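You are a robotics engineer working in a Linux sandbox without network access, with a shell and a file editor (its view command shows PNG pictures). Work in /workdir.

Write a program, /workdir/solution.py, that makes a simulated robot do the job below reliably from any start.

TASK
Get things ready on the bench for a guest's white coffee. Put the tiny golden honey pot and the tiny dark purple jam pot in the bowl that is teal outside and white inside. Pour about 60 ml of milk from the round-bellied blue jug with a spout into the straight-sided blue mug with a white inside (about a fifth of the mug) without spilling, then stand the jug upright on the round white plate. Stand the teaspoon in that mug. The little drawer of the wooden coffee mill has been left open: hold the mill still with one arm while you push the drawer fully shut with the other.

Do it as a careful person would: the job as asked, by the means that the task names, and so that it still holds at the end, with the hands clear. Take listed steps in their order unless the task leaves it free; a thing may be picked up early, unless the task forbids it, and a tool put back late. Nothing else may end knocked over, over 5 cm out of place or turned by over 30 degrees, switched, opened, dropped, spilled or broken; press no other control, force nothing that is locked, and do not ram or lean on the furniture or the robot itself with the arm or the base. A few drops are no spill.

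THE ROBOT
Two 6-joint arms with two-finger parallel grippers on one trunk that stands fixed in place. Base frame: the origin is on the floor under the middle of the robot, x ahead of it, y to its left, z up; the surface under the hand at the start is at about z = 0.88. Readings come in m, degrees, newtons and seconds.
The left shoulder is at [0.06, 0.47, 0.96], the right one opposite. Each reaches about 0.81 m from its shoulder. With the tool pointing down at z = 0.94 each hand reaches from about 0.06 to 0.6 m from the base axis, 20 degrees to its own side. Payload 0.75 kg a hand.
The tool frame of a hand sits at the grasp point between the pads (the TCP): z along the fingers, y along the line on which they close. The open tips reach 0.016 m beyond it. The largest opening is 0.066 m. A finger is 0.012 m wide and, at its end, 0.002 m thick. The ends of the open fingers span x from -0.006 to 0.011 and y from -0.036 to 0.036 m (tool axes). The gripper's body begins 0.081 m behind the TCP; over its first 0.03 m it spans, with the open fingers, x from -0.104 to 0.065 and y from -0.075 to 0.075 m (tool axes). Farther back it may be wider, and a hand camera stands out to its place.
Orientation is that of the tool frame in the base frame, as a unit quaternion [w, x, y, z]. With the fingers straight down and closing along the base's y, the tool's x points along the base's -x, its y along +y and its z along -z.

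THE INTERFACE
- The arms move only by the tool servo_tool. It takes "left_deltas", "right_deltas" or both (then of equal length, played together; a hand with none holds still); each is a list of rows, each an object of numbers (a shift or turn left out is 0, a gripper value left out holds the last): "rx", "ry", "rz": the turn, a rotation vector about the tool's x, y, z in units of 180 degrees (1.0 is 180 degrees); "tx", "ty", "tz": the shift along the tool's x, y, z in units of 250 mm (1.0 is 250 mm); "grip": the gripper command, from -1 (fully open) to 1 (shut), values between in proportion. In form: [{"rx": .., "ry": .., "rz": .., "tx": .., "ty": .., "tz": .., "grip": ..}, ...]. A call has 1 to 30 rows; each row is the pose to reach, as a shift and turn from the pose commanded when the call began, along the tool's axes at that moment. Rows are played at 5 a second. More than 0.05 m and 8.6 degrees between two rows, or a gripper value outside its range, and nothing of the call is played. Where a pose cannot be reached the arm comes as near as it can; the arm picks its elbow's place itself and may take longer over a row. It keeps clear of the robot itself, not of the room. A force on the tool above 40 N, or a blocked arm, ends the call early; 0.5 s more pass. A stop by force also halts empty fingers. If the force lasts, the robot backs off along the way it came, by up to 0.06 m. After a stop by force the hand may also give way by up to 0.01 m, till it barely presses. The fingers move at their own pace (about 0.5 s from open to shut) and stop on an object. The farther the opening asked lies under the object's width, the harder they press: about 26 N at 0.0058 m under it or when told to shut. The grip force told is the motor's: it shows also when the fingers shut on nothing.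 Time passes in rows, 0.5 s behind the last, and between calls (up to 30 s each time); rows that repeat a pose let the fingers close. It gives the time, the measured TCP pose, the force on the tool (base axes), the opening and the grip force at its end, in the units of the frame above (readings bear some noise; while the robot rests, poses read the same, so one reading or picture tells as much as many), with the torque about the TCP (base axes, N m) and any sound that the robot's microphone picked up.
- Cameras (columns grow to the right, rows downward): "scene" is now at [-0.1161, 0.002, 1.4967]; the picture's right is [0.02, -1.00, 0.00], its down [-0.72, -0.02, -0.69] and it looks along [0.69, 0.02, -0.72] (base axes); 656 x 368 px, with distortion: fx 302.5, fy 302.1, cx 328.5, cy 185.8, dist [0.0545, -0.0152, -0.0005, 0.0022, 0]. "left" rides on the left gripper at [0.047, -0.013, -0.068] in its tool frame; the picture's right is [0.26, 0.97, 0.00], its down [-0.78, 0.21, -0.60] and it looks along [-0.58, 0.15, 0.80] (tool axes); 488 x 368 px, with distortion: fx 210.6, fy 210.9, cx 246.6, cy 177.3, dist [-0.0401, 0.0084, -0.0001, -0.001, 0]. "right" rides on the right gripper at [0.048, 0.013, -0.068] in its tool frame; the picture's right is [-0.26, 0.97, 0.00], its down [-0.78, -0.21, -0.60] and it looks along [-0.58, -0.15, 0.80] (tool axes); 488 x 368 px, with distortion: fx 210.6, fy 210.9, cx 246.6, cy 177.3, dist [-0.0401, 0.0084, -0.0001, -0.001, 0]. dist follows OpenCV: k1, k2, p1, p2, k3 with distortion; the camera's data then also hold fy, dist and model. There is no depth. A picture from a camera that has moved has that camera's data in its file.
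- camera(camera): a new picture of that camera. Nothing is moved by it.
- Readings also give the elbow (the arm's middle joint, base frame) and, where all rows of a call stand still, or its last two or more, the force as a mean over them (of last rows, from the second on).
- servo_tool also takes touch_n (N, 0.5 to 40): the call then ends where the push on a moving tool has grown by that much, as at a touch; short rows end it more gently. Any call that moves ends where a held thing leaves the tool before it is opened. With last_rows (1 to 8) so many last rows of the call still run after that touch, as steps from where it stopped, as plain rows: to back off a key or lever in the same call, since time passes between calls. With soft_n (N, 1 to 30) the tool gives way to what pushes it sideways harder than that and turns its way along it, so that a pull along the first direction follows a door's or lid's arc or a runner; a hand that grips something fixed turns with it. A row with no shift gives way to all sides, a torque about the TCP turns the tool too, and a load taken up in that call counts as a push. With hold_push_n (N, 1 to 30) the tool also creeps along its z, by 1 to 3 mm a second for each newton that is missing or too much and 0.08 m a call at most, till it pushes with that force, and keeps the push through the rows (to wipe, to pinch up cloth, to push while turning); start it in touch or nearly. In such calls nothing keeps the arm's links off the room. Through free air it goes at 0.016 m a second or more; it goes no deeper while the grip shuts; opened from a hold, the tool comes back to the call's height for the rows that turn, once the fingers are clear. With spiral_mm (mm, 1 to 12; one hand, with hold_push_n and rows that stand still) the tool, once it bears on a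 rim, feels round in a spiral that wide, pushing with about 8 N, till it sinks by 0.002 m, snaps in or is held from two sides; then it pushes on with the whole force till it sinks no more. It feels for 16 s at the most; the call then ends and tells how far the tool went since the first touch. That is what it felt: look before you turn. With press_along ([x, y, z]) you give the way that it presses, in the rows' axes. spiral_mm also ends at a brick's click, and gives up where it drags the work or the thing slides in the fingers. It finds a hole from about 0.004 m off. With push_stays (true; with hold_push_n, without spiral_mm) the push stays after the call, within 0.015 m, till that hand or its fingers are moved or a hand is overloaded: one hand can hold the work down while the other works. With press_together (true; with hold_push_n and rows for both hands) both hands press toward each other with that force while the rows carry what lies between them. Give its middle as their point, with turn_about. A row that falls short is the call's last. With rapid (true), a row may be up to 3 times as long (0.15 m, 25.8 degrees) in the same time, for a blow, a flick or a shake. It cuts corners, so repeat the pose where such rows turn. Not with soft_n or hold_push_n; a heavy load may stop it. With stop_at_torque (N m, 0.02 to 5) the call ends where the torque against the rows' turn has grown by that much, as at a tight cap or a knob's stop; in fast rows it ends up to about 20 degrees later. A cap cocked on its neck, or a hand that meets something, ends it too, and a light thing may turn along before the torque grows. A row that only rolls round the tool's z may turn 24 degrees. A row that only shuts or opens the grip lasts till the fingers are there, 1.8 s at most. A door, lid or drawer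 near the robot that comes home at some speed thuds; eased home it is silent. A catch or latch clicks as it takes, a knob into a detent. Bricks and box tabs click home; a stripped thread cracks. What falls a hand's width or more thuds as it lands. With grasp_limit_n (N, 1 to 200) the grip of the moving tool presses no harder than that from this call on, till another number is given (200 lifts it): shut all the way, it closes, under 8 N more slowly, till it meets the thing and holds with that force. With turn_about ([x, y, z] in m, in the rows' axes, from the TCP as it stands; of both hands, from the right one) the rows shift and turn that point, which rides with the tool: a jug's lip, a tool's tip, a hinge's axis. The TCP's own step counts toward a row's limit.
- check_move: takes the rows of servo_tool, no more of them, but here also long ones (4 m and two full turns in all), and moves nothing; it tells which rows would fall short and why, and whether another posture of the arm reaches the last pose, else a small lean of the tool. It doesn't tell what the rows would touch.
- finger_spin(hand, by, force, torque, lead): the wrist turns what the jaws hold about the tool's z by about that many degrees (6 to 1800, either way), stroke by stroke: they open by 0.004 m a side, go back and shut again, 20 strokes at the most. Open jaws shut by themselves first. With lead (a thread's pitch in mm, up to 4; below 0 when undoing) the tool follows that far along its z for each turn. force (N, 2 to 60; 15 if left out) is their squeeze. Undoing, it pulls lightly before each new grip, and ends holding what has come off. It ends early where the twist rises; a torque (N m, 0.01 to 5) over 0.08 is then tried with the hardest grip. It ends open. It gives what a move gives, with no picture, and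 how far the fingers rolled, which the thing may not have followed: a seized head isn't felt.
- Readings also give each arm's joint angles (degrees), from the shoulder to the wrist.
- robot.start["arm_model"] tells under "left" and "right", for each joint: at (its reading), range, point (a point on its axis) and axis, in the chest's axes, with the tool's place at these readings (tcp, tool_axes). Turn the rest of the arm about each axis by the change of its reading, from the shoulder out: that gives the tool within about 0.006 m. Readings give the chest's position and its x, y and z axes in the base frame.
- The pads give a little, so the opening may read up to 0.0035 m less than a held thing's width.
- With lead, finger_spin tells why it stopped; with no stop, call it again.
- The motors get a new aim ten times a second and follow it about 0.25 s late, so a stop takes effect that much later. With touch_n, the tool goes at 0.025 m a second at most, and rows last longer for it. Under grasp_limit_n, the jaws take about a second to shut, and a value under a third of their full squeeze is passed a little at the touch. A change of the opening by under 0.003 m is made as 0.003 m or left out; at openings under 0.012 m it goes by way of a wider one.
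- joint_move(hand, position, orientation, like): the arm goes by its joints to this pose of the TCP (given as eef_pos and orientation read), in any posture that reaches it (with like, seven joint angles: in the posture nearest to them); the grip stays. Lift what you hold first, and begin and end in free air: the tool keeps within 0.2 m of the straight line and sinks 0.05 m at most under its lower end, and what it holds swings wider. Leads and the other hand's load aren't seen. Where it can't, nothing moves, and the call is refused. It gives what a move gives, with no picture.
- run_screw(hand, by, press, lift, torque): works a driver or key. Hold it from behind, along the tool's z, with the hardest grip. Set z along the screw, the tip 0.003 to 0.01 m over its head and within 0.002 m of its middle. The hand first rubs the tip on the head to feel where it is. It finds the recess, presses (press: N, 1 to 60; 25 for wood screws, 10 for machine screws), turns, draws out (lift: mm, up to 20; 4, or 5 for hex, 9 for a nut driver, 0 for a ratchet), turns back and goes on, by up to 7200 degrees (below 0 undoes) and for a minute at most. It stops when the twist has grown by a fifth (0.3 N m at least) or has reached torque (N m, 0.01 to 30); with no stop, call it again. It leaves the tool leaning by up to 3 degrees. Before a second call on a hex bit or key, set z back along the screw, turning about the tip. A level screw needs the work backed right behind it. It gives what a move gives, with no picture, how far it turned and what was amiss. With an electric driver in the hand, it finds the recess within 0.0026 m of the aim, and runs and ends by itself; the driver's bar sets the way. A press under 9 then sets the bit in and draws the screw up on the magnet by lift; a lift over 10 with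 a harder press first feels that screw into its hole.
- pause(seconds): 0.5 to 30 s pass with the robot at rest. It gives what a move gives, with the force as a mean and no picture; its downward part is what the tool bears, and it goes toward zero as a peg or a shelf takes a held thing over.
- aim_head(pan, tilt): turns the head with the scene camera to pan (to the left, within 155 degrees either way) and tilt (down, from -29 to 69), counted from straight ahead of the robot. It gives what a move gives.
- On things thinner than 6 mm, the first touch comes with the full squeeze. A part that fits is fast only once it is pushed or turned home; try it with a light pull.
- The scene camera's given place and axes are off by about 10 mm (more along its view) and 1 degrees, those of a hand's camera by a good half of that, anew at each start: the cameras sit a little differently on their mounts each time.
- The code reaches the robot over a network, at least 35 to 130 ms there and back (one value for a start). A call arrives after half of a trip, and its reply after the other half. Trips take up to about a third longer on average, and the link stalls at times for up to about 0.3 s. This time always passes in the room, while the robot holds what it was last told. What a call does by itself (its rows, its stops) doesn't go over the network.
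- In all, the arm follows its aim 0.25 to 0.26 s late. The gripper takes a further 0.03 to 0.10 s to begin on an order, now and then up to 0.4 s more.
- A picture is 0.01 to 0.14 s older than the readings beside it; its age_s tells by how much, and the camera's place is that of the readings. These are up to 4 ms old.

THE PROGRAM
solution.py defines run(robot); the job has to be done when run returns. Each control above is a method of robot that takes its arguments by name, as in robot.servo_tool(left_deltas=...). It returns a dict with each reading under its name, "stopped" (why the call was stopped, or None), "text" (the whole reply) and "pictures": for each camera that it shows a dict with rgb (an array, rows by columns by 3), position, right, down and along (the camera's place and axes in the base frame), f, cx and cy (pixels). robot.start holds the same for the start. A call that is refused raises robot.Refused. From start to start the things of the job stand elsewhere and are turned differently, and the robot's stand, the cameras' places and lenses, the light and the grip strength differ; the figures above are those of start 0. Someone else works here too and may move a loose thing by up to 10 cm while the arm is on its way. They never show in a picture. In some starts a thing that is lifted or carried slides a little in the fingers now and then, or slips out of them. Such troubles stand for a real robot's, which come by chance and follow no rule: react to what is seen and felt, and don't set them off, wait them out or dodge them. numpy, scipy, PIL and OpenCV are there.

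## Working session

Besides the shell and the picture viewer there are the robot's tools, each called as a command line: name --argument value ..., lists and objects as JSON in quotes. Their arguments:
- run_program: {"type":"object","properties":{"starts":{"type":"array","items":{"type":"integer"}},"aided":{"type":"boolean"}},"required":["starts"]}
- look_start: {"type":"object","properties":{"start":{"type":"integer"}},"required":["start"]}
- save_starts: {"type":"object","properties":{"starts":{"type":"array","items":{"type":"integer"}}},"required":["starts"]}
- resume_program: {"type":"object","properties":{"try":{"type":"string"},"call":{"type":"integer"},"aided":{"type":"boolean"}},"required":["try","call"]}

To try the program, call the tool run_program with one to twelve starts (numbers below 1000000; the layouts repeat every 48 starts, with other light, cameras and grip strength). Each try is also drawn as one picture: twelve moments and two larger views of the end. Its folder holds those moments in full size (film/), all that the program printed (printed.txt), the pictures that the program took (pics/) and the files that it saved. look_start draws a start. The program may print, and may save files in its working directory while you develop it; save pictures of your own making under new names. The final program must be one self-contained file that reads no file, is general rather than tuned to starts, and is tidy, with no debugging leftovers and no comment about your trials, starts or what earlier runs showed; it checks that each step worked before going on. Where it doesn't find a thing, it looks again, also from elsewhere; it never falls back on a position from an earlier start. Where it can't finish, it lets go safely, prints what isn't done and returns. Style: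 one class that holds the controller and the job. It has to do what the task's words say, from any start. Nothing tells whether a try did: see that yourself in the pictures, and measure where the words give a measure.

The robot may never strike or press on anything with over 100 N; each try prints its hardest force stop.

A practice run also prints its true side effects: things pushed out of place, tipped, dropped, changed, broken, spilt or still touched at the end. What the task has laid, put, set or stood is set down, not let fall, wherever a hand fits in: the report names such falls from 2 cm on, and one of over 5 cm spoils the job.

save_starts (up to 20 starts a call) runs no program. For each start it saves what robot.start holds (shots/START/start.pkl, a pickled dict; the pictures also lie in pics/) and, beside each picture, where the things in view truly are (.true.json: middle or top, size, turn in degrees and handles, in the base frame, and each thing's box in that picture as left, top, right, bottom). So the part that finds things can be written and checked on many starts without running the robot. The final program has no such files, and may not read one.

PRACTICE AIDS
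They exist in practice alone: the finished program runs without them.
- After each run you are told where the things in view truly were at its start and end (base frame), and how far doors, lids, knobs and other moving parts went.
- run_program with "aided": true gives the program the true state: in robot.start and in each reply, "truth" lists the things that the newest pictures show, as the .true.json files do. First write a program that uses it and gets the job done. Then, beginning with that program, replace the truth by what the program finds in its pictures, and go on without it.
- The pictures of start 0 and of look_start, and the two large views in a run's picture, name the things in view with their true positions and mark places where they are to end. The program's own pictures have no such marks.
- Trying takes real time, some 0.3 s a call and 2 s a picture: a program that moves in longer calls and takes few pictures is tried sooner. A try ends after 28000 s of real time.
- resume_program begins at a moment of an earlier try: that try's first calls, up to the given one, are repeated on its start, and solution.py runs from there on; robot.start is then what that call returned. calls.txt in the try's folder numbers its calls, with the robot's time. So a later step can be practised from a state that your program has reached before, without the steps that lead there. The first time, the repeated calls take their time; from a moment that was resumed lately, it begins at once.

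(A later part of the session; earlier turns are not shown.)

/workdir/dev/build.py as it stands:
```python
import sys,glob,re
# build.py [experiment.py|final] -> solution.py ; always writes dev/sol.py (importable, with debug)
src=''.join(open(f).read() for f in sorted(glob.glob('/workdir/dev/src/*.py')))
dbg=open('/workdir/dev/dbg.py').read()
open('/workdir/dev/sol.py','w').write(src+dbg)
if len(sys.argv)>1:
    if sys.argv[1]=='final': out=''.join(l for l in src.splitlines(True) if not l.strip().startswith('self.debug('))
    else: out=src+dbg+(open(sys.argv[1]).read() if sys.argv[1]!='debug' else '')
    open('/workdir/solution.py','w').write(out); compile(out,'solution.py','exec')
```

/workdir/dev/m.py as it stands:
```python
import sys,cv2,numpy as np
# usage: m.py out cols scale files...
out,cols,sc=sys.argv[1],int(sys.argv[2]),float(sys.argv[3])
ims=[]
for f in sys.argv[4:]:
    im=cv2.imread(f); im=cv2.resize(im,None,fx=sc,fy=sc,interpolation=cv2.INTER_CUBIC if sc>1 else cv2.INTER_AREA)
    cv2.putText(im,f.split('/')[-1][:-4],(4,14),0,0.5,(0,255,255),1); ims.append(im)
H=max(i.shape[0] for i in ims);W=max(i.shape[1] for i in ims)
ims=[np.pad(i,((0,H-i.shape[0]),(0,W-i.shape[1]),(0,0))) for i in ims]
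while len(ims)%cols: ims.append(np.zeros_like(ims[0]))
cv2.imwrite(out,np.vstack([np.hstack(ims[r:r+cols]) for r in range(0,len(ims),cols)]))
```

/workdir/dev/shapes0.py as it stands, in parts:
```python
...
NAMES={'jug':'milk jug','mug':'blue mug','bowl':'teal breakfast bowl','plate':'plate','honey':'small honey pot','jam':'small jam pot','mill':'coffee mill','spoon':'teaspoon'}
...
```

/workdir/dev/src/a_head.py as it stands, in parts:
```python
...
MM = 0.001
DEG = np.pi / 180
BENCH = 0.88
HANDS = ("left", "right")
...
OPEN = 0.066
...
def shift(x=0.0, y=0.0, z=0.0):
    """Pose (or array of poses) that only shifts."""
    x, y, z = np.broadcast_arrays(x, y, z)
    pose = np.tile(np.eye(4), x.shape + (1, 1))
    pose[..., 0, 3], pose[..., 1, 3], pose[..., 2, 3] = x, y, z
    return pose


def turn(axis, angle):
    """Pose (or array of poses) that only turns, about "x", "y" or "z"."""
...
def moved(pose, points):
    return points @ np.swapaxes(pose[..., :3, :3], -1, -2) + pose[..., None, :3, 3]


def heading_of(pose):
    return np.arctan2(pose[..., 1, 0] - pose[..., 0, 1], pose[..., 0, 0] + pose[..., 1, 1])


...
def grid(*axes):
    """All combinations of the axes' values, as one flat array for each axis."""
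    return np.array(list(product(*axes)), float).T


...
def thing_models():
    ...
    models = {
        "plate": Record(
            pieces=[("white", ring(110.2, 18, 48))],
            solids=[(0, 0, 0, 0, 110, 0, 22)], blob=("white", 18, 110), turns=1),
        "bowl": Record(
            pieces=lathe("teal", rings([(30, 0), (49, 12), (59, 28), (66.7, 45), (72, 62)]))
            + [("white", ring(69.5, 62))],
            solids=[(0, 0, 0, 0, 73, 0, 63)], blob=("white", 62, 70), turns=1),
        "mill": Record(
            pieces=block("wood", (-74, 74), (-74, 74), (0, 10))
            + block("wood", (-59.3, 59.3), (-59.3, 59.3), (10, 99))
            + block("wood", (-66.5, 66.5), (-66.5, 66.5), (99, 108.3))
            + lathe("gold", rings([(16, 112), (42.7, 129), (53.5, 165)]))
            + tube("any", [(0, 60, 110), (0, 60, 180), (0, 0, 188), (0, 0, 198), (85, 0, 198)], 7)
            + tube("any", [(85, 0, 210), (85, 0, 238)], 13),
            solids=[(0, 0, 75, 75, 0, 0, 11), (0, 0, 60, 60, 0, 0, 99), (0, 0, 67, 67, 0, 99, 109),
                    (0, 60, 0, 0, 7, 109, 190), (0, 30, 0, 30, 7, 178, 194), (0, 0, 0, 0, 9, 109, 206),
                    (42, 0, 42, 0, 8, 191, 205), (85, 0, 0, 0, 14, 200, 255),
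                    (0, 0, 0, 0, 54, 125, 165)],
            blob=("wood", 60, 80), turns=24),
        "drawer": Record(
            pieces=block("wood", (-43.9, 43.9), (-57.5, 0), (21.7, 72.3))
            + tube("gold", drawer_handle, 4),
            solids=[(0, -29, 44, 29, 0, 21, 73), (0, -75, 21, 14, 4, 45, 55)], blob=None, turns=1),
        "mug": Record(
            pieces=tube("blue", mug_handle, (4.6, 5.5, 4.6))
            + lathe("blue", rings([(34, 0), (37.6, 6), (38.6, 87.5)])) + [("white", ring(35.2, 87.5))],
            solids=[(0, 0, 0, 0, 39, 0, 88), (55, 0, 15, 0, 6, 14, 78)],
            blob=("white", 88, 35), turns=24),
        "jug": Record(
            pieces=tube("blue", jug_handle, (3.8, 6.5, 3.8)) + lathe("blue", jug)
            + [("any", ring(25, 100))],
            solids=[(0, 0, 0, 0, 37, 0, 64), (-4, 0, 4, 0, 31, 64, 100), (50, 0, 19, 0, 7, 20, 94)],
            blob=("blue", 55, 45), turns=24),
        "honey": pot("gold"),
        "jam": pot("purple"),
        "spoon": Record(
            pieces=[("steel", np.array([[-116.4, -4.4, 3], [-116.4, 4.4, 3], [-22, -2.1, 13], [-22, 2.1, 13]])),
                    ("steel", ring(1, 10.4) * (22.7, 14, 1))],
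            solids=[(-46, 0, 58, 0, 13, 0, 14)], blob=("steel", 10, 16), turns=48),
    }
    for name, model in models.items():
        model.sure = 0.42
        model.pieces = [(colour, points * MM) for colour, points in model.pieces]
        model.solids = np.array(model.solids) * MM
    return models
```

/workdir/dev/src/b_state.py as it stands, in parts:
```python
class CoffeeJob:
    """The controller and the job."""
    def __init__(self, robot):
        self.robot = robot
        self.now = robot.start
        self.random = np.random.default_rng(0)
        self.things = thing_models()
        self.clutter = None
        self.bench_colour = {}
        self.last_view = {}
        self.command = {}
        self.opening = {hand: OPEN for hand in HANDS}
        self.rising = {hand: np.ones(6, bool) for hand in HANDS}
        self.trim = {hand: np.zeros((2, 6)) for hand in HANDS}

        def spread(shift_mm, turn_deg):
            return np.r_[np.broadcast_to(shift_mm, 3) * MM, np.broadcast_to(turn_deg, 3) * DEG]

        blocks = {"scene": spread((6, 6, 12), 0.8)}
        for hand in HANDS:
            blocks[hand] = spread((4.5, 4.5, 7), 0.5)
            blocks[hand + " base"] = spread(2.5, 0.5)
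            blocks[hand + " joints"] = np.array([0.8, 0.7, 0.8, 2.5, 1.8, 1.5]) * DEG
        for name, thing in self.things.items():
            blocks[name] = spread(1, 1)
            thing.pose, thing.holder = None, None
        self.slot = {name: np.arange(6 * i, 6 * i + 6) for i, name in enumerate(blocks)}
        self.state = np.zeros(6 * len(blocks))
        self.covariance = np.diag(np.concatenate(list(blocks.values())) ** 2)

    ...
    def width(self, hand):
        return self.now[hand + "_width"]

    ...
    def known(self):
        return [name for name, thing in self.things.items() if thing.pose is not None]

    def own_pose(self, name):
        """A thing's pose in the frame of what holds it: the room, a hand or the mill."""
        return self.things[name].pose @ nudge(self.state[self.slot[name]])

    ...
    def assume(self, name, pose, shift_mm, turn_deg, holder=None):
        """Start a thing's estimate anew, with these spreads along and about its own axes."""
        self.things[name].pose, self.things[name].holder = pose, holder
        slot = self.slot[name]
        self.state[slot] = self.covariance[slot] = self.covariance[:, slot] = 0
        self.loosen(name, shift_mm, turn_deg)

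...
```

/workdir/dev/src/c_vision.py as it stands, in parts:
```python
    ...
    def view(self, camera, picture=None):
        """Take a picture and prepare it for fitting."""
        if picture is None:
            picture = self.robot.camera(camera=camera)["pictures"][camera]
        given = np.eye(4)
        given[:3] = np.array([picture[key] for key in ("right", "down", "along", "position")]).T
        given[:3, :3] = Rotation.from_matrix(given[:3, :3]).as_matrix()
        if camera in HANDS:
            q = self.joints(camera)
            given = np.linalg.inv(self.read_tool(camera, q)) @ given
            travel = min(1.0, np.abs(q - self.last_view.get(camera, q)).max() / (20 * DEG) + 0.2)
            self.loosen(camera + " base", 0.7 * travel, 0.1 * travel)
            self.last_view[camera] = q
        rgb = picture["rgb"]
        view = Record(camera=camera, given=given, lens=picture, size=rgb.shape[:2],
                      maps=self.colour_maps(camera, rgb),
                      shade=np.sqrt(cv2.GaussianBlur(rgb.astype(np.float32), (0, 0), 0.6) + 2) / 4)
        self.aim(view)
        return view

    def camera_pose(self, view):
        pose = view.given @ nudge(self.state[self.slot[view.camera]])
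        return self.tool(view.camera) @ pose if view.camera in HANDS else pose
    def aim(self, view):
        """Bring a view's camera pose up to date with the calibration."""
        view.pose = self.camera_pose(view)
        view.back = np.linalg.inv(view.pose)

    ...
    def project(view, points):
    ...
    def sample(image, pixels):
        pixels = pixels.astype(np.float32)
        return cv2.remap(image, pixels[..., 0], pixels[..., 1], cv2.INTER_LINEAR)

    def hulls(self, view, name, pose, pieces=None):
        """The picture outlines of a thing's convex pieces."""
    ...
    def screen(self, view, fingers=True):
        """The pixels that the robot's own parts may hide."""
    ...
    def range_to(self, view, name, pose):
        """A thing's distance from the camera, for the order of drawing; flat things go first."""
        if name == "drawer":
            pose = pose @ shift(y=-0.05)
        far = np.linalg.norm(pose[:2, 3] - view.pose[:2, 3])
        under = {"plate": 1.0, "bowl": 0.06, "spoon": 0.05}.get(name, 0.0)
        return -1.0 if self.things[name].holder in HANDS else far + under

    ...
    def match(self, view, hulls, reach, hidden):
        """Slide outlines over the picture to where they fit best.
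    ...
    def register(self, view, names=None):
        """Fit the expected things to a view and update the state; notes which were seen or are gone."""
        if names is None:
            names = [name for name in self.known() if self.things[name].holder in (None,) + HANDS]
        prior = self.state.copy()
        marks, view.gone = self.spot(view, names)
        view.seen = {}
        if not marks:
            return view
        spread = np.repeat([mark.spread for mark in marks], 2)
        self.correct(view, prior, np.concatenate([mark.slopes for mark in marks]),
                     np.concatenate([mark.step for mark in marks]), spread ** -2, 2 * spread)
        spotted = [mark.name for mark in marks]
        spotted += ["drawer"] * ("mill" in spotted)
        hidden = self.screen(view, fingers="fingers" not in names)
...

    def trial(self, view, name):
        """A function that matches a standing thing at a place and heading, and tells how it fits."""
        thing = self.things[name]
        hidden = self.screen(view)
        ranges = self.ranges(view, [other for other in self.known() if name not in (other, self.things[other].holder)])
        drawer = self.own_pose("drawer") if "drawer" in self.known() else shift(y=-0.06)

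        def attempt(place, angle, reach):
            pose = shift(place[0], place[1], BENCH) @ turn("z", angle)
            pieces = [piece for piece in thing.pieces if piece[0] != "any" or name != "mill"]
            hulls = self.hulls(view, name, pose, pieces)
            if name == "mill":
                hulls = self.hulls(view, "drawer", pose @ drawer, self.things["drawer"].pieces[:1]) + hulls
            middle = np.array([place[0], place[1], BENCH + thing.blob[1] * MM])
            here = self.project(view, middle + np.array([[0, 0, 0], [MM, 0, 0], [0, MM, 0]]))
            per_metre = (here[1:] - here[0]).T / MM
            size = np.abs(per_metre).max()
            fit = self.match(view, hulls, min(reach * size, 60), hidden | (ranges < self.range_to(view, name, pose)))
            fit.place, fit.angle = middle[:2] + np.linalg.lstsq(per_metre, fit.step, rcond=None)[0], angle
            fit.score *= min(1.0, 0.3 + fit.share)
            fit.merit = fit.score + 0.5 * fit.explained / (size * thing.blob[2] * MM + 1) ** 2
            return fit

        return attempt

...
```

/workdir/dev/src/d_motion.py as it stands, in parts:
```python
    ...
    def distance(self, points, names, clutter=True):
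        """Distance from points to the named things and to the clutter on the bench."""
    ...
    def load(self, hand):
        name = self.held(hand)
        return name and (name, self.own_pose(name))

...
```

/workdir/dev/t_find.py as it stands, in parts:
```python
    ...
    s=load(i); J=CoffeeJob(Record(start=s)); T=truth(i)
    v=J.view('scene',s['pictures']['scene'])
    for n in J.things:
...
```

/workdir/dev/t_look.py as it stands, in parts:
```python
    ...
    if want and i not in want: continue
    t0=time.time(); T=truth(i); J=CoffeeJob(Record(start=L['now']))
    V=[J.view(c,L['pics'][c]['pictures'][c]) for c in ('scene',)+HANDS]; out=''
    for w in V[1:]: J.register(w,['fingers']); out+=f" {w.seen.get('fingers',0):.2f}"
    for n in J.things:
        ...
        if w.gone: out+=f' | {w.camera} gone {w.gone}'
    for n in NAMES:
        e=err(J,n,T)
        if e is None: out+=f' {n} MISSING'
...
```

```bash
cd /workdir/dev; rm -f ov_*; python t_look.py 7 58 | grep -v "candidate scene \(plate\|bowl\|mill\)"; python m.py v.png 2 0.75 ov_00{4,5,6}* ov_01{0,1,2}*
```

```text
  [1] t=5.5 cpu=1 left fingers:0.94 
  [2] t=5.5 cpu=1 right fingers:0.52 
    candidate scene mug 0.18 [ 0.244 -0.269] 330
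    candidate scene mug 0.11 [ 0.603 -0.54 ] 285
    candidate scene mug 0.69 [ 0.54  -0.127] 0
    candidate scene mug 0.08 [ 0.092 -0.075] -30
    candidate scene jug 0.86 [0.413 0.034] 22
    candidate scene jug 0.1 [0.704 0.517] 30
    candidate scene jug 0.13 [0.262 0.632] 210
    candidate scene jug 0.07 [0.125 0.707] 75
    candidate scene honey 0.34 [ 0.763 -0.161] 0
    candidate scene honey 0.34 [ 0.763 -0.251] 0
    candidate scene honey 0.32 [ 0.69 -0.16] 0
    candidate scene honey 0.26 [0.657 0.508] 0
    candidate scene honey 0.26 [ 0.695 -0.335] 0
    candidate scene honey 0.31 [ 0.69 -0.25] 0
    candidate scene honey 0.27 [ 0.475 -0.589] 0
    candidate scene honey 0.27 [ 0.763 -0.085] 0
    candidate scene jam 0.34 [ 0.763 -0.161] 0
    candidate scene jam 0.34 [ 0.763 -0.251] 0
    candidate scene jam 0.32 [ 0.69 -0.16] 0
    candidate scene jam 0.25 [0.657 0.508] 0
    candidate scene jam 0.26 [ 0.695 -0.335] 0
    candidate scene jam 0.31 [ 0.69 -0.25] 0
    candidate scene jam 0.27 [ 0.475 -0.589] 0
    candidate scene jam 0.27 [ 0.763 -0.085] 0
    candidate scene spoon 0.38 [ 0.425 -0.189] 101
    candidate scene spoon 0.62 [ 0.501 -0.629] 135
    candidate scene spoon 0.42 [ 0.42  -0.099] 97
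    candidate scene spoon 0.45 [ 0.614 -0.592] 319
    candidate scene spoon 0.37 [0.605 0.609] 236
    candidate scene spoon 0.3 [ 0.539 -0.547] 79
    candidate scene spoon 0.22 [ 0.338 -0.573] 334
    candidate scene spoon 0.25 [ 0.324 -0.191] 94
  [3] t=5.5 cpu=2 scene bowl:0.75 jug:0.92 mill:0.77 mug:0.89 plate:0.87 
    orient mill 91 [ 0.   -0.12 -1.1  -1.3  -1.67 -0.82 -0.35 -0.66 -0.9  -1.45 -0.82 -0.29  0.54  0.66 -0.17 -0.88 -1.23 -0.59 -0.38 -0.94 -1.22 -1.4  -1.17 -0.41]
    orient mug -1 [ 0.   -0.71 -0.75 -0.86 -0.92 -0.81 -0.91 -0.74 -0.92 -0.75 -0.49  0.18  1.2   0.51  0.17  0.03 -0.1  -0.11 -1.15 -1.04 -1.06 -0.65 -0.54 -0.13]
    orient jug 18 [ 0.   -0.5  -0.94 -0.92 -0.82 -1.1  -0.99 -1.21 -1.21 -1.21 -1.06 -0.92 -0.94 -0.7  -1.03 -1.   -1.03 -0.97 -0.9  -1.13 -0.89 -0.58 -0.7  -0.53]
  [4] t=5.5 cpu=3 scene bowl:0.75 jug:0.97 mill:0.81 mug:0.88 plate:0.87 
  [5] t=5.5 cpu=4 left drawer:0.57 jug:0.72 mill:0.76 mug:0.70 plate:1.00 
  [6] t=5.5 cpu=4 right bowl:0.51 drawer:0.50 jug:0.89 mill:0.83 mug:0.94 plate:0.87 
7  0.94 0.52 honey MISSING jam MISSING spoon [  72. -414. -140.] | after [  7.   7.   7.   7.  nan  nan   9. 414.] drawer -58.0 2.8
  [7] t=5.1 cpu=4 left fingers:0.95 
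  [8] t=5.1 cpu=4 right fingers:0.91 
    candidate scene mug 0.2 [ 0.4   -0.505] 345
    candidate scene mug 0.71 [ 0.465 -0.082] 180
    candidate scene mug 0.21 [ 0.197 -0.247] 308
    candidate scene mug 0.15 [ 0.801 -0.331] 150
    candidate scene jug 0.8 [0.357 0.069] 292
    candidate scene jug 0.21 [0.747 0.52 ] 37
    candidate scene jug 0.23 [0.601 0.558] 180
    candidate scene jug 0.15 [0.199 0.615] 262
    candidate scene honey 0.77 [0.345 0.3  ] 0
    candidate scene honey 0.31 [ 0.675 -0.035] 0
    candidate scene honey 0.29 [ 0.62 -0.28] 0
    candidate scene honey 0.27 [ 0.685 -0.275] 0
    candidate scene honey 0.25 [0.46  0.249] 0
    candidate scene honey 0.26 [ 0.61  -0.035] 0
    candidate scene honey 0.14 [ 0.55  -0.527] 0
    candidate scene honey 0.3 [ 0.61 -0.2 ] 0
    candidate scene jam 0.31 [ 0.675 -0.035] 0
    candidate scene jam 0.29 [ 0.62 -0.28] 0
    candidate scene jam 0.27 [ 0.685 -0.275] 0
    candidate scene jam 0.5 [0.465 0.25 ] 0
    candidate scene jam 0.26 [ 0.61  -0.035] 0
    candidate scene jam 0.14 [ 0.55  -0.527] 0
    candidate scene jam 0.3 [ 0.61 -0.2 ] 0
    candidate scene jam 0.31 [ 0.61 -0.11] 0
    candidate scene spoon 0.39 [ 0.36  -0.143] 94
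    candidate scene spoon 0.03 [0.359 0.295] 7
    candidate scene spoon 0.45 [ 0.35  -0.055] 97
    candidate scene spoon 0.31 [ 0.375 -0.558] -4
    candidate scene spoon 0.08 [0.495 0.266] 191
    candidate scene spoon 0.23 [0.748 0.529] 79
    candidate scene spoon 0.31 [ 0.247 -0.121] 45
    candidate scene spoon 0.13 [0.191 0.138] 11
  [9] t=5.1 cpu=6 scene bowl:0.70 drawer:0.59 honey:0.95 jam:0.94 jug:0.96 mill:0.78 mug:0.88 plate:0.86 spoon:0.55 
    orient mill -20 [ 0.   -0.75 -1.4  -1.68 -1.41 -1.12 -0.98 -1.32 -1.81 -1.78 -1.56 -1.33 -1.55 -1.86 -1.91 -1.91 -1.47 -1.38 -1.47 -1.77 -1.89 -1.4  -0.85 -0.17]
    orient mug -179 [ 0.   -0.97 -1.26 -1.39 -1.2  -1.15 -1.57 -1.67 -1.59 -1.36 -1.21 -1.23 -1.3  -1.15 -1.24 -1.44 -1.37 -1.47 -1.17 -1.11 -1.11 -1.11 -0.99 -0.45]
    orient jug -65 [ 0.   -0.78 -0.94 -1.28 -1.43 -1.25 -1.38 -1.43 -1.43 -1.5  -1.27 -1.18 -1.13 -1.39 -1.76 -1.23 -1.13 -1.15 -1.16 -1.   -1.14 -1.1  -1.04 -0.69]
  [10] t=5.1 cpu=7 scene bowl:0.71 drawer:0.58 honey:0.95 jam:0.94 jug:0.96 mill:0.78 mug:0.88 plate:0.86 spoon:0.55 
  [11] t=5.1 cpu=7 left drawer:0.39 jam:1.00 jug:0.89 mill:0.86 mug:0.77 plate:0.88 GONE honey
  [12] t=5.1 cpu=7 right bowl:0.69 jam:0.93 jug:0.75 mill:0.71 mug:0.86 plate:0.91 GONE honey spoon
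58  0.95 0.91 | left gone ['honey'] | right gone ['honey', 'spoon'] spoon [ -18.   95. -166.] | after [ 5.  5.  9.  4.  7.  7.  6. 95.] drawer -59.0 2.9
```

View /workdir/dev/v.png

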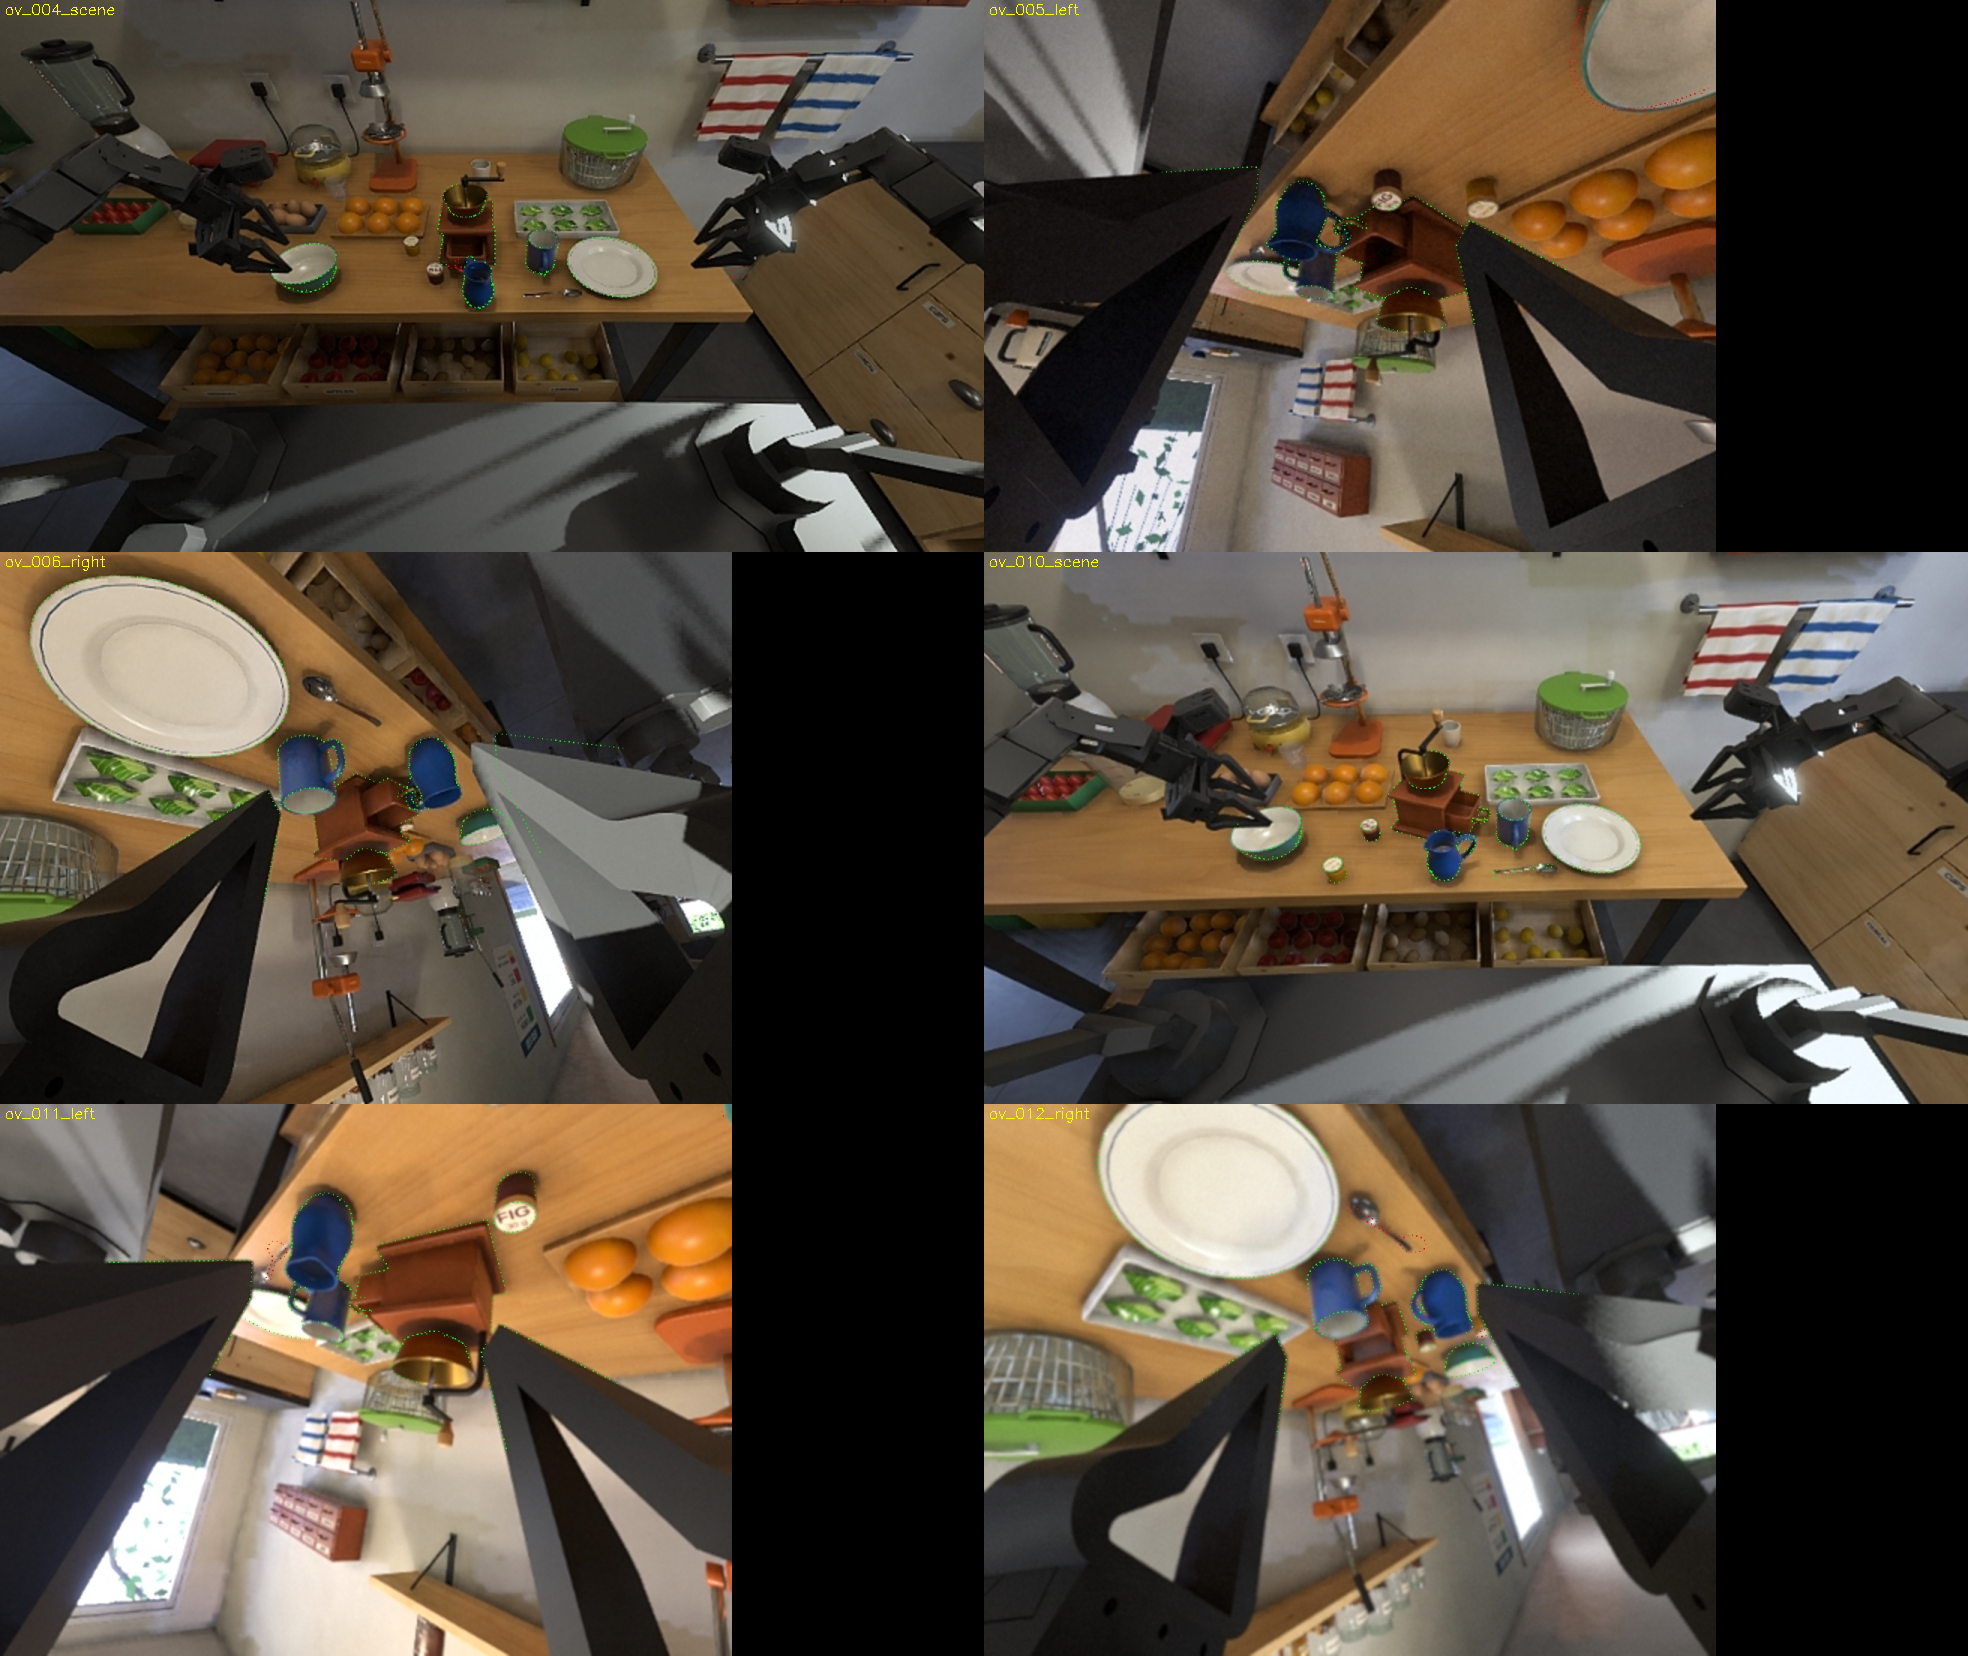

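```bash
cd /workdir/dev; python - <<'EOF'
p='src/c_vision.py'; s=open(p).read()
a=s.index('    def trial(self')
s=s[:a]+'''    def calibrate(self, view):
        """Find where a hand's camera sits from its open fingers, unless that is known or they fit badly."""
        if view.camera in self.uncalibrated and self.width(view.camera) > 0.9 * OPEN:
            state, covariance = self.state.copy(), self.covariance.copy()
            if self.register(view, ["fingers"]).seen.get("fingers", 0) > 0.75:
                self.uncalibrated.remove(view.camera)
            else:
                self.state, self.covariance = state, covariance
                self.aim(view)

    def others(self, name):
        return [other for other in self.known() if name not in (other, self.things[other].holder)]

    def trial(self, views, name):
        """A function that matches a standing thing to the views at a place and heading, and tells how it fits."""
        thing = self.things[name]
        pieces = [piece for piece in thing.pieces if piece[0] != "any" or name != "mill"]
        if name == "mill":
            drawer = self.own_pose("drawer") if "drawer" in self.known() else shift(y=-0.06)
            pieces = [("wood", moved(drawer, self.things["drawer"].pieces[0][1]))] + pieces
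        alike = [other for other in self.others(name) if {name, other} == {"jug", "mug"}]
        covers = []
        for view in views:
            self.aim(view)
            covers.append((self.screen(view) | (self.ranges(view, alike) < 9), self.ranges(view, self.others(name))))

        def attempt(place, angle, reach):
            pose = shift(place[0], place[1], BENCH) @ turn("z", angle)
            corners = moved(shift(place[0], place[1], BENCH + thing.blob[1] * MM), np.eye(3) * (MM, MM, 0))
            sums = np.array([0, 0, 0, 0, 0.15])
            for view, (hidden, ranges) in zip(views, covers):
                here = self.project(view, corners)
                per_metre = (here[:2] - here[2]).T / MM
                size = np.linalg.norm(per_metre) / 1.4 + 1
                fit = self.match(view, self.hulls(view, name, pose, pieces), min(reach * size, 60),
                                 hidden | (ranges < self.range_to(view, name, pose)))
                step = np.clip(np.linalg.lstsq(per_metre, fit.step, rcond=None)[0], -2 * reach, 2 * reach)
                weight = fit.share ** 2 * min(size / 400, 1.5)
                sums += weight * np.r_[step, fit.score, 0, 1]
                sums[3] += fit.explained / (size * thing.blob[2] * MM) ** 2
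            return Record(place=place[:2] + sums[:2] / sums[4], angle=angle, score=sums[2] / sums[4],
                          merit=sums[2] / sums[4] + 0.3 * sums[3])

        return attempt

    def stand(self, name, place, angle):
        """Take a thing to be standing on the bench about there."""
        drawer = self.own_pose("drawer") if "drawer" in self.known() else shift(y=-0.06)
        self.assume(name, shift(place[0], place[1], BENCH) @ turn("z", angle), (20, 20, 0.2),
                    (0.05, 0.05, 12 if self.things[name].turns > 1 else 0))
        if name == "mill":
            self.assume("drawer", drawer, (0, 8, 0), 0, holder="mill")

    def blobs(self, views, name):
        """The likeliest places on the bench for a thing, by patches of its colour in the views."""
        colour, height, radius = self.things[name].blob
        xs, ys = np.arange(0.14, 0.72, 0.005), np.arange(-0.6, 0.62, 0.005)
        places = np.c_[grid(xs, ys).T, np.full(len(xs) * len(ys), BENCH + height * MM)]
        strength, weights = 0.0, 0.3
        for view in views:
            pixels = self.project(view, places).reshape(len(xs), len(ys), 2)
            clear = np.float32(~self.screen(view) & (self.ranges(view, self.others(name)) > 8))
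            amount, bench = (self.sample(view.maps[key] * clear, pixels) for key in (colour, "bench"))
            patch = cv2.GaussianBlur(amount, (0, 0), radius / 9) - cv2.GaussianBlur(amount, (0, 0), radius / 4)
            strength += patch * (cv2.GaussianBlur(bench, (0, 0), 7) ** 2 if radius < 30 else 1)
            weights += cv2.GaussianBlur(self.sample(clear, pixels), (0, 0), 2)
        strength /= weights
        peaks = ((strength >= cv2.dilate(strength, np.ones((7, 7)))) & (strength > 0.003)).ravel()
        places = places[peaks][np.argsort(-strength.ravel()[peaks])]
        return places[self.distance(places * (1, 1, 0) + (0, 0, BENCH + 0.012), self.others(name), clutter=False) > 0.008]

    def search(self, views, name):
        """Look for a thing standing anywhere on the bench; tells whether it was found."""
        thing, attempt, fits = self.things[name], self.trial(views, name), []
        for place in self.blobs(views, name)[:12 if thing.turns == 1 else 4]:
            angles = np.arange(0, thing.turns, 2) * 2 * np.pi / thing.turns
            fit = max((attempt(place, angle, 0.008 + 0.3 * thing.blob[2] * MM) for angle in angles), key=lambda f: f.merit)
            angles = fit.angle + np.arange(-3, 4) * np.pi / thing.turns if thing.turns > 1 else angles
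            fits.append(max((attempt(fit.place, angle, 0.006) for angle in angles), key=lambda f: f.merit))
            self.debug("candidate", name, round(fits[-1].score, 2), round(fits[-1].merit, 2), fits[-1].place.round(3), round(fits[-1].angle / DEG))
        best = max(fits, key=lambda f: f.score, default=None)
        if best is None or best.score < thing.sure:
            return False
        self.stand(name, best.place, best.angle)
        return True

    def orient(self, views, name):
        """Try all headings of a standing thing on the views, and take the best if it is another."""
        pose, count, attempt = self.pose(name), self.things[name].turns, self.trial(views, name)
        angles = heading_of(pose) + np.arange(count) * 2 * np.pi / count
        merits = np.array([attempt(pose[:2, 3], angle, 0.02).merit for angle in angles])
        self.debug("orient", name, round(angles[0] / DEG), (merits - merits[0]).round(2))
        if merits.max() > merits[0] + 0.03:
            self.stand(name, pose[:2, 3], angles[merits.argmax()])

    def locate(self, views):
        """Find whatever is unknown or has moved, in a view of the head and views of the hands."""
        self.register(views[0])
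        for name in views[0].gone:
            self.things[name].pose = None
        lost = [name for name, thing in self.things.items() if thing.pose is None and thing.blob]
        large = [name for name in lost if self.things[name].blob[2] > 30]
        for name in large:
            self.search(views[:1], name)
        self.register(views[0], [name for name in large if name in self.known()])
        for name in large:
            if name not in self.known():
                self.search(views, name)
            elif self.things[name].turns > 1:
                self.orient(views, name)
        for view in views[1:]:
            self.register(view)
        found = [name for name in lost if name not in large and self.search(views, name)]
        for view in views if found else ():
            self.register(view, found)

'''
s=s.replace('''        prior = self.state.copy()
        marks, view.gone''','''        prior = self.state.copy()
        self.aim(view)
        marks, view.gone''')
s=s.replace('''        self.aim(view)
        return view

    def camera_pose''','''        self.aim(view)
        self.calibrate(view)
        return view

    def camera_pose''')
open(p,'w').write(s)
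p='src/b_state.py'; s=open(p).read()
s=s.replace("        self.last_view = {}\n","        self.last_view = {}\n        self.uncalibrated = set(HANDS)\n")
s=s.replace('''        return [name for name, thing in self.things.items() if thing.pose is not None]
''','''        return [name for name, thing in self.things.items()
                if thing.pose is not None and self.things.get(thing.holder, thing).pose is not None]
''')
open(p,'w').write(s)
p='src/a_head.py'; s=open(p).read()
s=s.replace("model.sure = 0.42","model.sure = 0.3")
open(p,'w').write(s)
s=open('t_look.py').read()
a=s.index("    for w in V[1:]: J.register"); b=s.index("    for n in NAMES:")
s=s[:a]+"    J.locate(V); out+=' '.join(J.uncalibrated)\n"+s[b:]
s=s.replace("J=CoffeeJob(Record(start=L['now']))","S=load(i); J=CoffeeJob(Record(start=S)); [J.view(h,S['pictures'][h]) for h in HANDS]; J.now=L['now']")
open('t_look.py','w').write(s)
s=open('t_find.py').read()
a=s.index("    v=J.view('scene'"); b=s.index("    for n in NAMES:\n        e=err")
s=s[:a]+"    J.locate([J.view(c,s['pictures'][c]) for c in ('scene',)+HANDS]); out=' '.join(J.uncalibrated)\n"+s[b:]
open('t_find.py','w').write(s)
EOF
python build.py; (python t_find.py > tf.txt &) ; python t_look.py; sleep 150; cat tf.txt
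```

```text
2  spoon [  -0.   -6. -179.] | after [5. 7. 5. 6. 5. 5. 6. 6.] drawer -60.0 4.3
7  spoon MISSING | after [ 5.  4.  7.  3.  8.  6.  6. nan] drawer -61.0 3.9
18  mug [  12.    7. -166.] spoon [ -32. -396.  -94.] | after [ 12.  12.  10.  13.  12.  12.  14. 396.] drawer -51.0 4.4
26  | after [4. 5. 6. 4. 4. 5. 7. 3.] drawer -58.0 4.7
30  | after [2. 3. 3. 7. 2. 2. 4. 5.] drawer -61.0 3.7
37  spoon [  22. -403.  -85.] | after [  5.   4.   5.   5.   6.   6.   7. 403.] drawer -61.0 4.0
38  spoon MISSING | after [ 4.  6.  9.  5.  6.  6.  8. nan] drawer -59.0 4.5
42  spoon MISSING | after [ 1.  1.  5.  1.  3.  5.  4. nan] drawer -60.0 4.2
47  mug [-10.   8. -34.] | after [ 8. 10. 15.  7. 13. 11. 10.  5.] drawer -60.0 4.6
54  jug [ 52. -49.  77.] | after [52.  4.  4.  4.  5.  6.  5.  4.] drawer -47.0 3.9
55  mug [-1.  3. 51.] spoon MISSING | after [ 3.  3.  5.  3.  6.  4.  5. nan] drawer -58.0 4.3
58  spoon MISSING | after [ 3.  3.  6.  2.  5.  4.  3. nan] drawer -60.0 4.0
```

```bash
cd /workdir/dev; rm -f ov_*; python t_look.py 18 54 58 | grep -v "candidate \(plate\|bowl\|mill\|honey\|jam\)" | cut -c1-200; ls ov*; cat tf.txt
```

```text
  [1] t=0.0 cpu=0 left fingers:0.99 
  [2] t=0.0 cpu=1 right fingers:0.97 
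    candidate mug 0.59 4.28 [ 0.585 -0.09 ] 172
    candidate mug 0.11 -0.48 [ 0.607 -0.539] 292
    candidate mug 0.15 -0.91 [ 0.409 -0.534] 172
    candidate mug 0.12 -0.02 [ 0.269 -0.263] 308
    candidate jug 0.53 2.23 [0.514 0.028] 217
    candidate jug 0.24 0.64 [0.746 0.605] 105
    candidate jug 0.16 0.18 [0.165 0.601] 150
    candidate jug 0.17 0.23 [0.162 0.608] 255
  [3] t=4.7 cpu=2 scene bowl:0.72 drawer:0.43 jug:0.82 mill:0.87 mug:0.90 plate:1.00 
    orient mill -91 [ 0.   -0.03 -0.33 -0.61 -0.83 -0.7  -0.67 -0.48 -0.77 -1.1  -1.   -0.91 -0.26 -0.38 -0.71 -0.82 -1.07 -0.86 -0.53 -0.53 -0.67 -0.84 -0.8  -0.68]
    orient mug 178 [ 0.   -0.1  -0.21 -0.42 -0.23 -0.42 -0.45 -0.43 -0.52 -0.42 -0.26 -0.23 -0.08  0.11 -0.1  -0.12 -0.2  -0.06 -0.24 -0.4  -0.37 -0.37 -0.3  -0.06]
    orient jug -158 [ 0.   -0.2  -0.18 -0.08 -0.1  -0.44 -0.   -0.06  0.    0.09 -0.51 -0.43 -0.37 -0.19 -0.26 -0.33 -0.45  0.18  0.13  0.07  0.49  0.27  0.78  0.5 ]
  [4] t=4.7 cpu=3 left drawer:0.37 jug:0.83 mill:0.88 plate:0.97 
  [5] t=4.7 cpu=3 right jug:0.89 mill:0.87 mug:0.86 plate:1.00 GONE bowl
    candidate spoon 0.31 6.84 [ 0.433 -0.14 ] 101
    candidate spoon 0.04 2.14 [ 0.338 -0.184] 56
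    candidate spoon 0.32 2.97 [ 0.388 -0.542] 176
    candidate spoon 0.31 3.14 [ 0.428 -0.046] 98
  [6] t=4.7 cpu=4 scene honey:1.00 jam:1.00 
  [7] t=4.7 cpu=4 left honey:1.00 jam:1.00 
  [8] t=4.7 cpu=4 right honey:1.00 
18  mug [  12.    7. -166.] spoon [ -32. -396.  -94.] | after [ 12.  12.  10.  13.  12.  12.  14. 396.] drawer -51.0 4.1
  [9] t=0.0 cpu=5 left fingers:1.00 
  [10] t=0.0 cpu=5 right fingers:0.98 
    candidate mug 0.21 0.18 [ 0.22 -0.11] -22
    candidate mug 0.17 -0.66 [ 0.422 -0.566] 150
    candidate mug 0.57 3.85 [ 0.5  -0.14] 188
    candidate mug 0.18 0.54 [ 0.215 -0.283] 315
    candidate jug 0.59 2.3 [ 0.412 -0.007] 127
    candidate jug 0.42 1.69 [ 0.461 -0.01 ] 210
    candidate jug 0.2 0.9 [0.21  0.649] 158
    candidate jug 0.17 0.29 [0.68  0.544] 150
  [11] t=5.6 cpu=6 scene bowl:0.83 drawer:0.48 jug:0.86 mill:0.76 mug:0.82 plate:0.90 
    orient mill -91 [ 0.   -0.16 -0.57 -1.   -1.07 -0.83 -0.65 -0.7  -1.02 -1.16 -1.16 -0.71 -0.43 -0.53 -0.94 -1.13 -1.16 -0.8  -0.58 -0.68 -0.83 -0.99 -0.73 -0.35]
    orient mug 180 [ 0.   -0.4  -0.93 -0.99 -0.27 -0.63 -0.6  -0.53 -0.49 -0.35 -0.37 -0.6  -0.68 -0.48 -0.4  -0.46 -0.63 -0.57 -0.53 -0.39 -0.32 -0.17 -0.02 -0.12]
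    orient jug 133 [ 0.   -0.23  0.1   0.31  0.43  0.21 -0.19 -0.19 -0.26 -0.76 -0.24 -0.29 -0.92 -0.29 -0.82 -0.34 -0.22 -0.83 -0.24 -0.5  -0.19 -0.07  0.02  0.15]
  [12] t=5.6 cpu=7 left drawer:0.22 jug:0.27 mill:0.81 
  [13] t=5.6 cpu=7 right jug:0.10 mill:0.74 mug:0.75 plate:0.74 
    candidate spoon 0.62 6.23 [ 0.376 -0.193] 274
    candidate spoon 0.28 4.39 [0.276 0.627] 7
    candidate spoon 0.28 2.94 [ 0.466 -0.607] 199
    candidate spoon 0.26 3.8 [ 0.371 -0.106] 94
  [14] t=5.6 cpu=8 scene honey:1.00 jam:1.00 spoon:0.83 
  [15] t=5.6 cpu=8 left honey:0.95 jam:1.00 
  [16] t=5.6 cpu=8 right honey:0.58 jam:0.90 spoon:0.92 
54  jug [ 52. -49.  77.] | after [52.  4.  4.  4.  5.  6.  5.  4.] drawer -47.0 3.9
  [17] t=0.0 cpu=8 left fingers:0.99 
  [18] t=0.0 cpu=9 right fingers:0.81 
    candidate mug 0.17 -0.32 [ 0.4   -0.505] 345
    candidate mug 0.57 3.62 [ 0.465 -0.08 ] 180
    candidate mug 0.18 0.44 [ 0.197 -0.247] 308
    candidate mug 0.11 -0.76 [ 0.732 -0.255] -7
    candidate jug 0.66 2.25 [0.355 0.068] 300
    candidate jug 0.14 0.14 [0.596 0.559] 82
    candidate jug 0.16 -0.45 [0.737 0.51 ] 30
    candidate jug 0.13 -0.3 [0.196 0.611] 60
  [19] t=5.1 cpu=10 scene bowl:0.73 drawer:0.57 jug:0.96 mill:0.78 mug:0.87 plate:0.86 
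    orient mill -20 [ 0.   -0.54 -1.03 -1.25 -1.23 -0.91 -0.71 -0.99 -1.31 -1.22 -1.2  -1.   -1.   -1.19 -1.27 -1.18 -1.14 -1.11 -0.91 -1.06 -1.25 -0.94 -0.69 -0.39]
    orient mug -178 [ 0.   -0.53 -0.84 -0.88 -0.69 -0.64 -0.83 -0.92 -0.82 -0.71 -0.62 -0.66 -0.59 -0.61 -0.53 -0.68 -0.72 -0.57 -0.57 -0.6  -0.6  -0.62 -0.31 -0.1 ]
    orient jug -64 [ 0.   -0.37 -0.64 -0.83 -0.91 -0.88 -0.87 -0.9  -1.   -1.06 -0.89 -0.9  -0.88 -0.79 -0.94 -0.97 -0.96 -0.92 -0.78 -0.88 -0.83 -0.83 -0.8  -0.59]
  [20] t=5.1 cpu=11 left drawer:0.37 jug:0.91 mill:0.89 mug:0.76 plate:0.92 
  [21] t=5.1 cpu=11 right bowl:0.67 jug:0.71 mill:0.72 mug:0.86 plate:0.90 
    candidate spoon 0.25 3.22 [ 0.371 -0.558] -7
    candidate spoon 0.19 8.34 [ 0.369 -0.148] 101
    candidate spoon 0.15 4.22 [ 0.363 -0.062] 98
    candidate spoon 0.12 1.52 [0.657 0.149] 270
  [22] t=5.1 cpu=12 scene honey:0.95 jam:0.88 
  [23] t=5.1 cpu=12 left jam:1.00 
  [24] t=5.1 cpu=12 right jam:0.93 
58  spoon MISSING | after [ 3.  3.  6.  2.  5.  4.  3. nan] drawer -60.0 3.6
ov_001_left.jpg
ov_002_right.jpg
ov_003_scene.jpg
ov_004_left.jpg
ov_005_right.jpg
ov_006_scene.jpg
ov_007_left.jpg
ov_008_right.jpg
ov_009_left.jpg
ov_010_right.jpg
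ov_011_scene.jpg
ov_012_left.jpg
ov_013_right.jpg
ov_014_scene.jpg
ov_015_left.jpg
ov_016_right.jpg
ov_017_left.jpg
ov_018_right.jpg
ov_019_scene.jpg
ov_020_left.jpg
ov_021_right.jpg
ov_022_scene.jpg
ov_023_left.jpg
ov_024_right.jpg
```

```bash
cd /workdir/dev; pkill -f t_find.py; python - <<'EOF'
p='src/c_vision.py'; s=open(p).read()
s=s.replace('''        alike = [other for other in self.others(name) if {name, other} == {"jug", "mug"}]
        covers = []
        for view in views:
            self.aim(view)
            covers.append((self.screen(view) | (self.ranges(view, alike) < 9), self.ranges(view, self.others(name))))
''','''        covers = [(self.misleading(view, name), self.ranges(view, self.others(name))) for view in views]
''')
s=s.replace('''    def trial(self''','''    def misleading(self, view, name):
        """The pixels that tell nothing about a thing: the robot's, and those of things that look alike."""
        self.aim(view)
        alike = [other for other in self.others(name) if name == "spoon" or {name, other} == {"jug", "mug"}]
        return self.screen(view) | (cv2.dilate(np.uint8(self.ranges(view, alike) < 9), np.ones((5, 5))) > 0)

    def trial(self''')
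s=s.replace('''            pixels = self.project(view, places).reshape(len(xs), len(ys), 2)
            clear = np.float32(~self.screen(view) & (self.ranges(view, self.others(name)) > 8))
''','''            clear = np.float32(~self.misleading(view, name))
            pixels = self.project(view, places).reshape(len(xs), len(ys), 2)
''')
s=s.replace("sums = np.array([0, 0, 0, 0, 0.15])","sums = np.array([0, 0, 0, 0, 1e-6])")
s=s.replace("sums[3] += fit.explained / (size * thing.blob[2] * MM) ** 2","sums[3] += fit.explained / (size * max(thing.blob[2], 35) * MM) ** 2")
s=s.replace('''            return Record(place=place[:2] + sums[:2] / sums[4], angle=angle, score=sums[2] / sums[4],
                          merit=sums[2] / sums[4] + 0.3 * sums[3])
''','''            score = sums[2] / (sums[4] + 0.15)
            return Record(place=place[:2] + sums[:2] / sums[4], angle=angle, score=score, merit=score + 0.3 * sums[3])
''')
s=s.replace("0.008 + 0.3 * thing.blob[2] * MM","0.008 + 0.4 * thing.blob[2] * MM")
s=s.replace("[:12 if thing.turns == 1 else 4]","[:12 if thing.turns == 1 else 5]")
open(p,'w').write(s)
p='src/a_head.py'; s=open(p).read()
a=s.index('        "mill": Record('); b=s.index('        "mug": Record('); c=s.index('        "honey": pot')
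s=s[:a]+s[b:c]+s[a:b]+s[c:]
open(p,'w').write(s)
EOF
python build.py; (python -u t_find.py > tf.txt &) ; python t_look.py; sleep 240; cat tf.txt
```

```text
2  spoon [   0.   -5. -178.] | after [5. 6. 5. 6. 5. 4. 5. 5.] drawer -61.0 4.3
7  | after [5. 4. 7. 3. 7. 6. 6. 4.] drawer -62.0 4.0
18  mug [  12.    7. -166.] | after [12. 12.  9. 13. 11. 12. 14. 12.] drawer -55.0 4.1
26  | after [5. 5. 7. 4. 4. 5. 7. 4.] drawer -58.0 4.1
30  | after [3. 4. 2. 7. 1. 2. 4. 5.] drawer -60.0 4.3
37  | after [5. 4. 5. 5. 6. 6. 7. 3.] drawer -62.0 4.3
38  | after [4. 6. 8. 5. 5. 6. 7. 5.] drawer -58.0 4.4
42  | after [2. 1. 6. 1. 3. 5. 4. 1.] drawer -60.0 5.1
47  mug [-10.   8. -34.] | after [ 8. 10. 15.  7. 13. 11. 10.  6.] drawer -60.0 4.5
54  jug [ 52. -49.  77.] | after [52.  4.  5.  5.  5.  7.  6.  4.] drawer -47.0 4.1
55  mug [-1.  3. 56.] | after [3. 3. 5. 3. 7. 4. 5. 2.] drawer -58.0 4.4
58  | after [3. 3. 6. 2. 5. 4. 3. 3.] drawer -60.0 4.8
2  mug [ -2.  -8. 166.] spoon [ 386. -360.    8.] | after [  7.   8.  10.   7.   8.   9.   8. 386.]
6  mug [  4.  -2. 166.] | after [5. 4. 2. 5. 4. 4. 5. 5.]
7  | after [ 4.  6.  4.  7. 10.  5.  7.  6.]
10  mug [-16. -22. 168.] | after [ 4. 22.  5.  3.  5.  5.  4.  2.]
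22  mug [-8. -3. 35.] spoon [  -8.   -4. -179.] | after [ 9.  8. 14.  5. 12. 12. 11.  8.]
23  | after [ 5. 12.  7. 19.  4.  9. 13. 13.]
27  mug [  1.   2. 148.] | after [3. 2. 3. 2. 1. 1. 2. 2.]
29  mill [  -7.   12. -179.] | after [10. 16. 14. 11. 11. 11. 12.  7.]
30  mill [   1.    5. -179.] | after [2. 3. 5. 7. 2. 3. 5. 4.]
33  mug [ -3.  -4. -12.] | after [3. 4. 4. 6. 3. 4. 4. 6.]
36  mug [  -8.   -6. -175.] | after [ 4.  8.  8. 10.  6.  7.  6.  8.]
43  mug [ 2. -2. 44.] | after [4. 2. 5. 2. 4. 4. 5. 3.]
44  mill [  -3.    2. -179.] | after [4. 7. 4. 6. 5. 4. 3. 7.]
46  jug [   7.    4. -171.] | after [7. 5. 6. 5. 7. 7. 7. 5.]
47  mug [-21.  14. 167.] mill [-11.   5. -18.] | after [11. 21. 21.  5. 18. 15. 11.  8.]
48  mug [-0. -0. 26.] | after [1. 0. 2. 1. 1. 1. 1. 1.]
50  spoon [ 111.    1. -166.] | after [  4.   4.   3.   4.   3.   4.   5. 111.]
52  mug [ -5.   1. -17.] | after [2. 5. 1. 6. 2. 2. 6. 6.]
53  mug [  -4.   -7. -176.] | after [5. 7. 7. 7. 7. 7. 7. 6.]
55  jug [  0.   5. 158.] mug [ 1.  6. 15.] mill [  -0.    7. -180.] | after [5. 6. 7. 7. 7. 5. 7. 5.]
['jug', 'mug', 'bowl', 'plate', 'honey', 'jam', 'mill', 'spoon'] 
 [[3.7 3.3 4.5 3.5 3.6 3.6 3.5 3.1]
 [2.4 3.1 2.9 2.3 2.4 2.9 3.8 2.1]
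 [0.8 0.7 0.  0.  0.  0.  0.6 0.6]] 249.29389309883118
```

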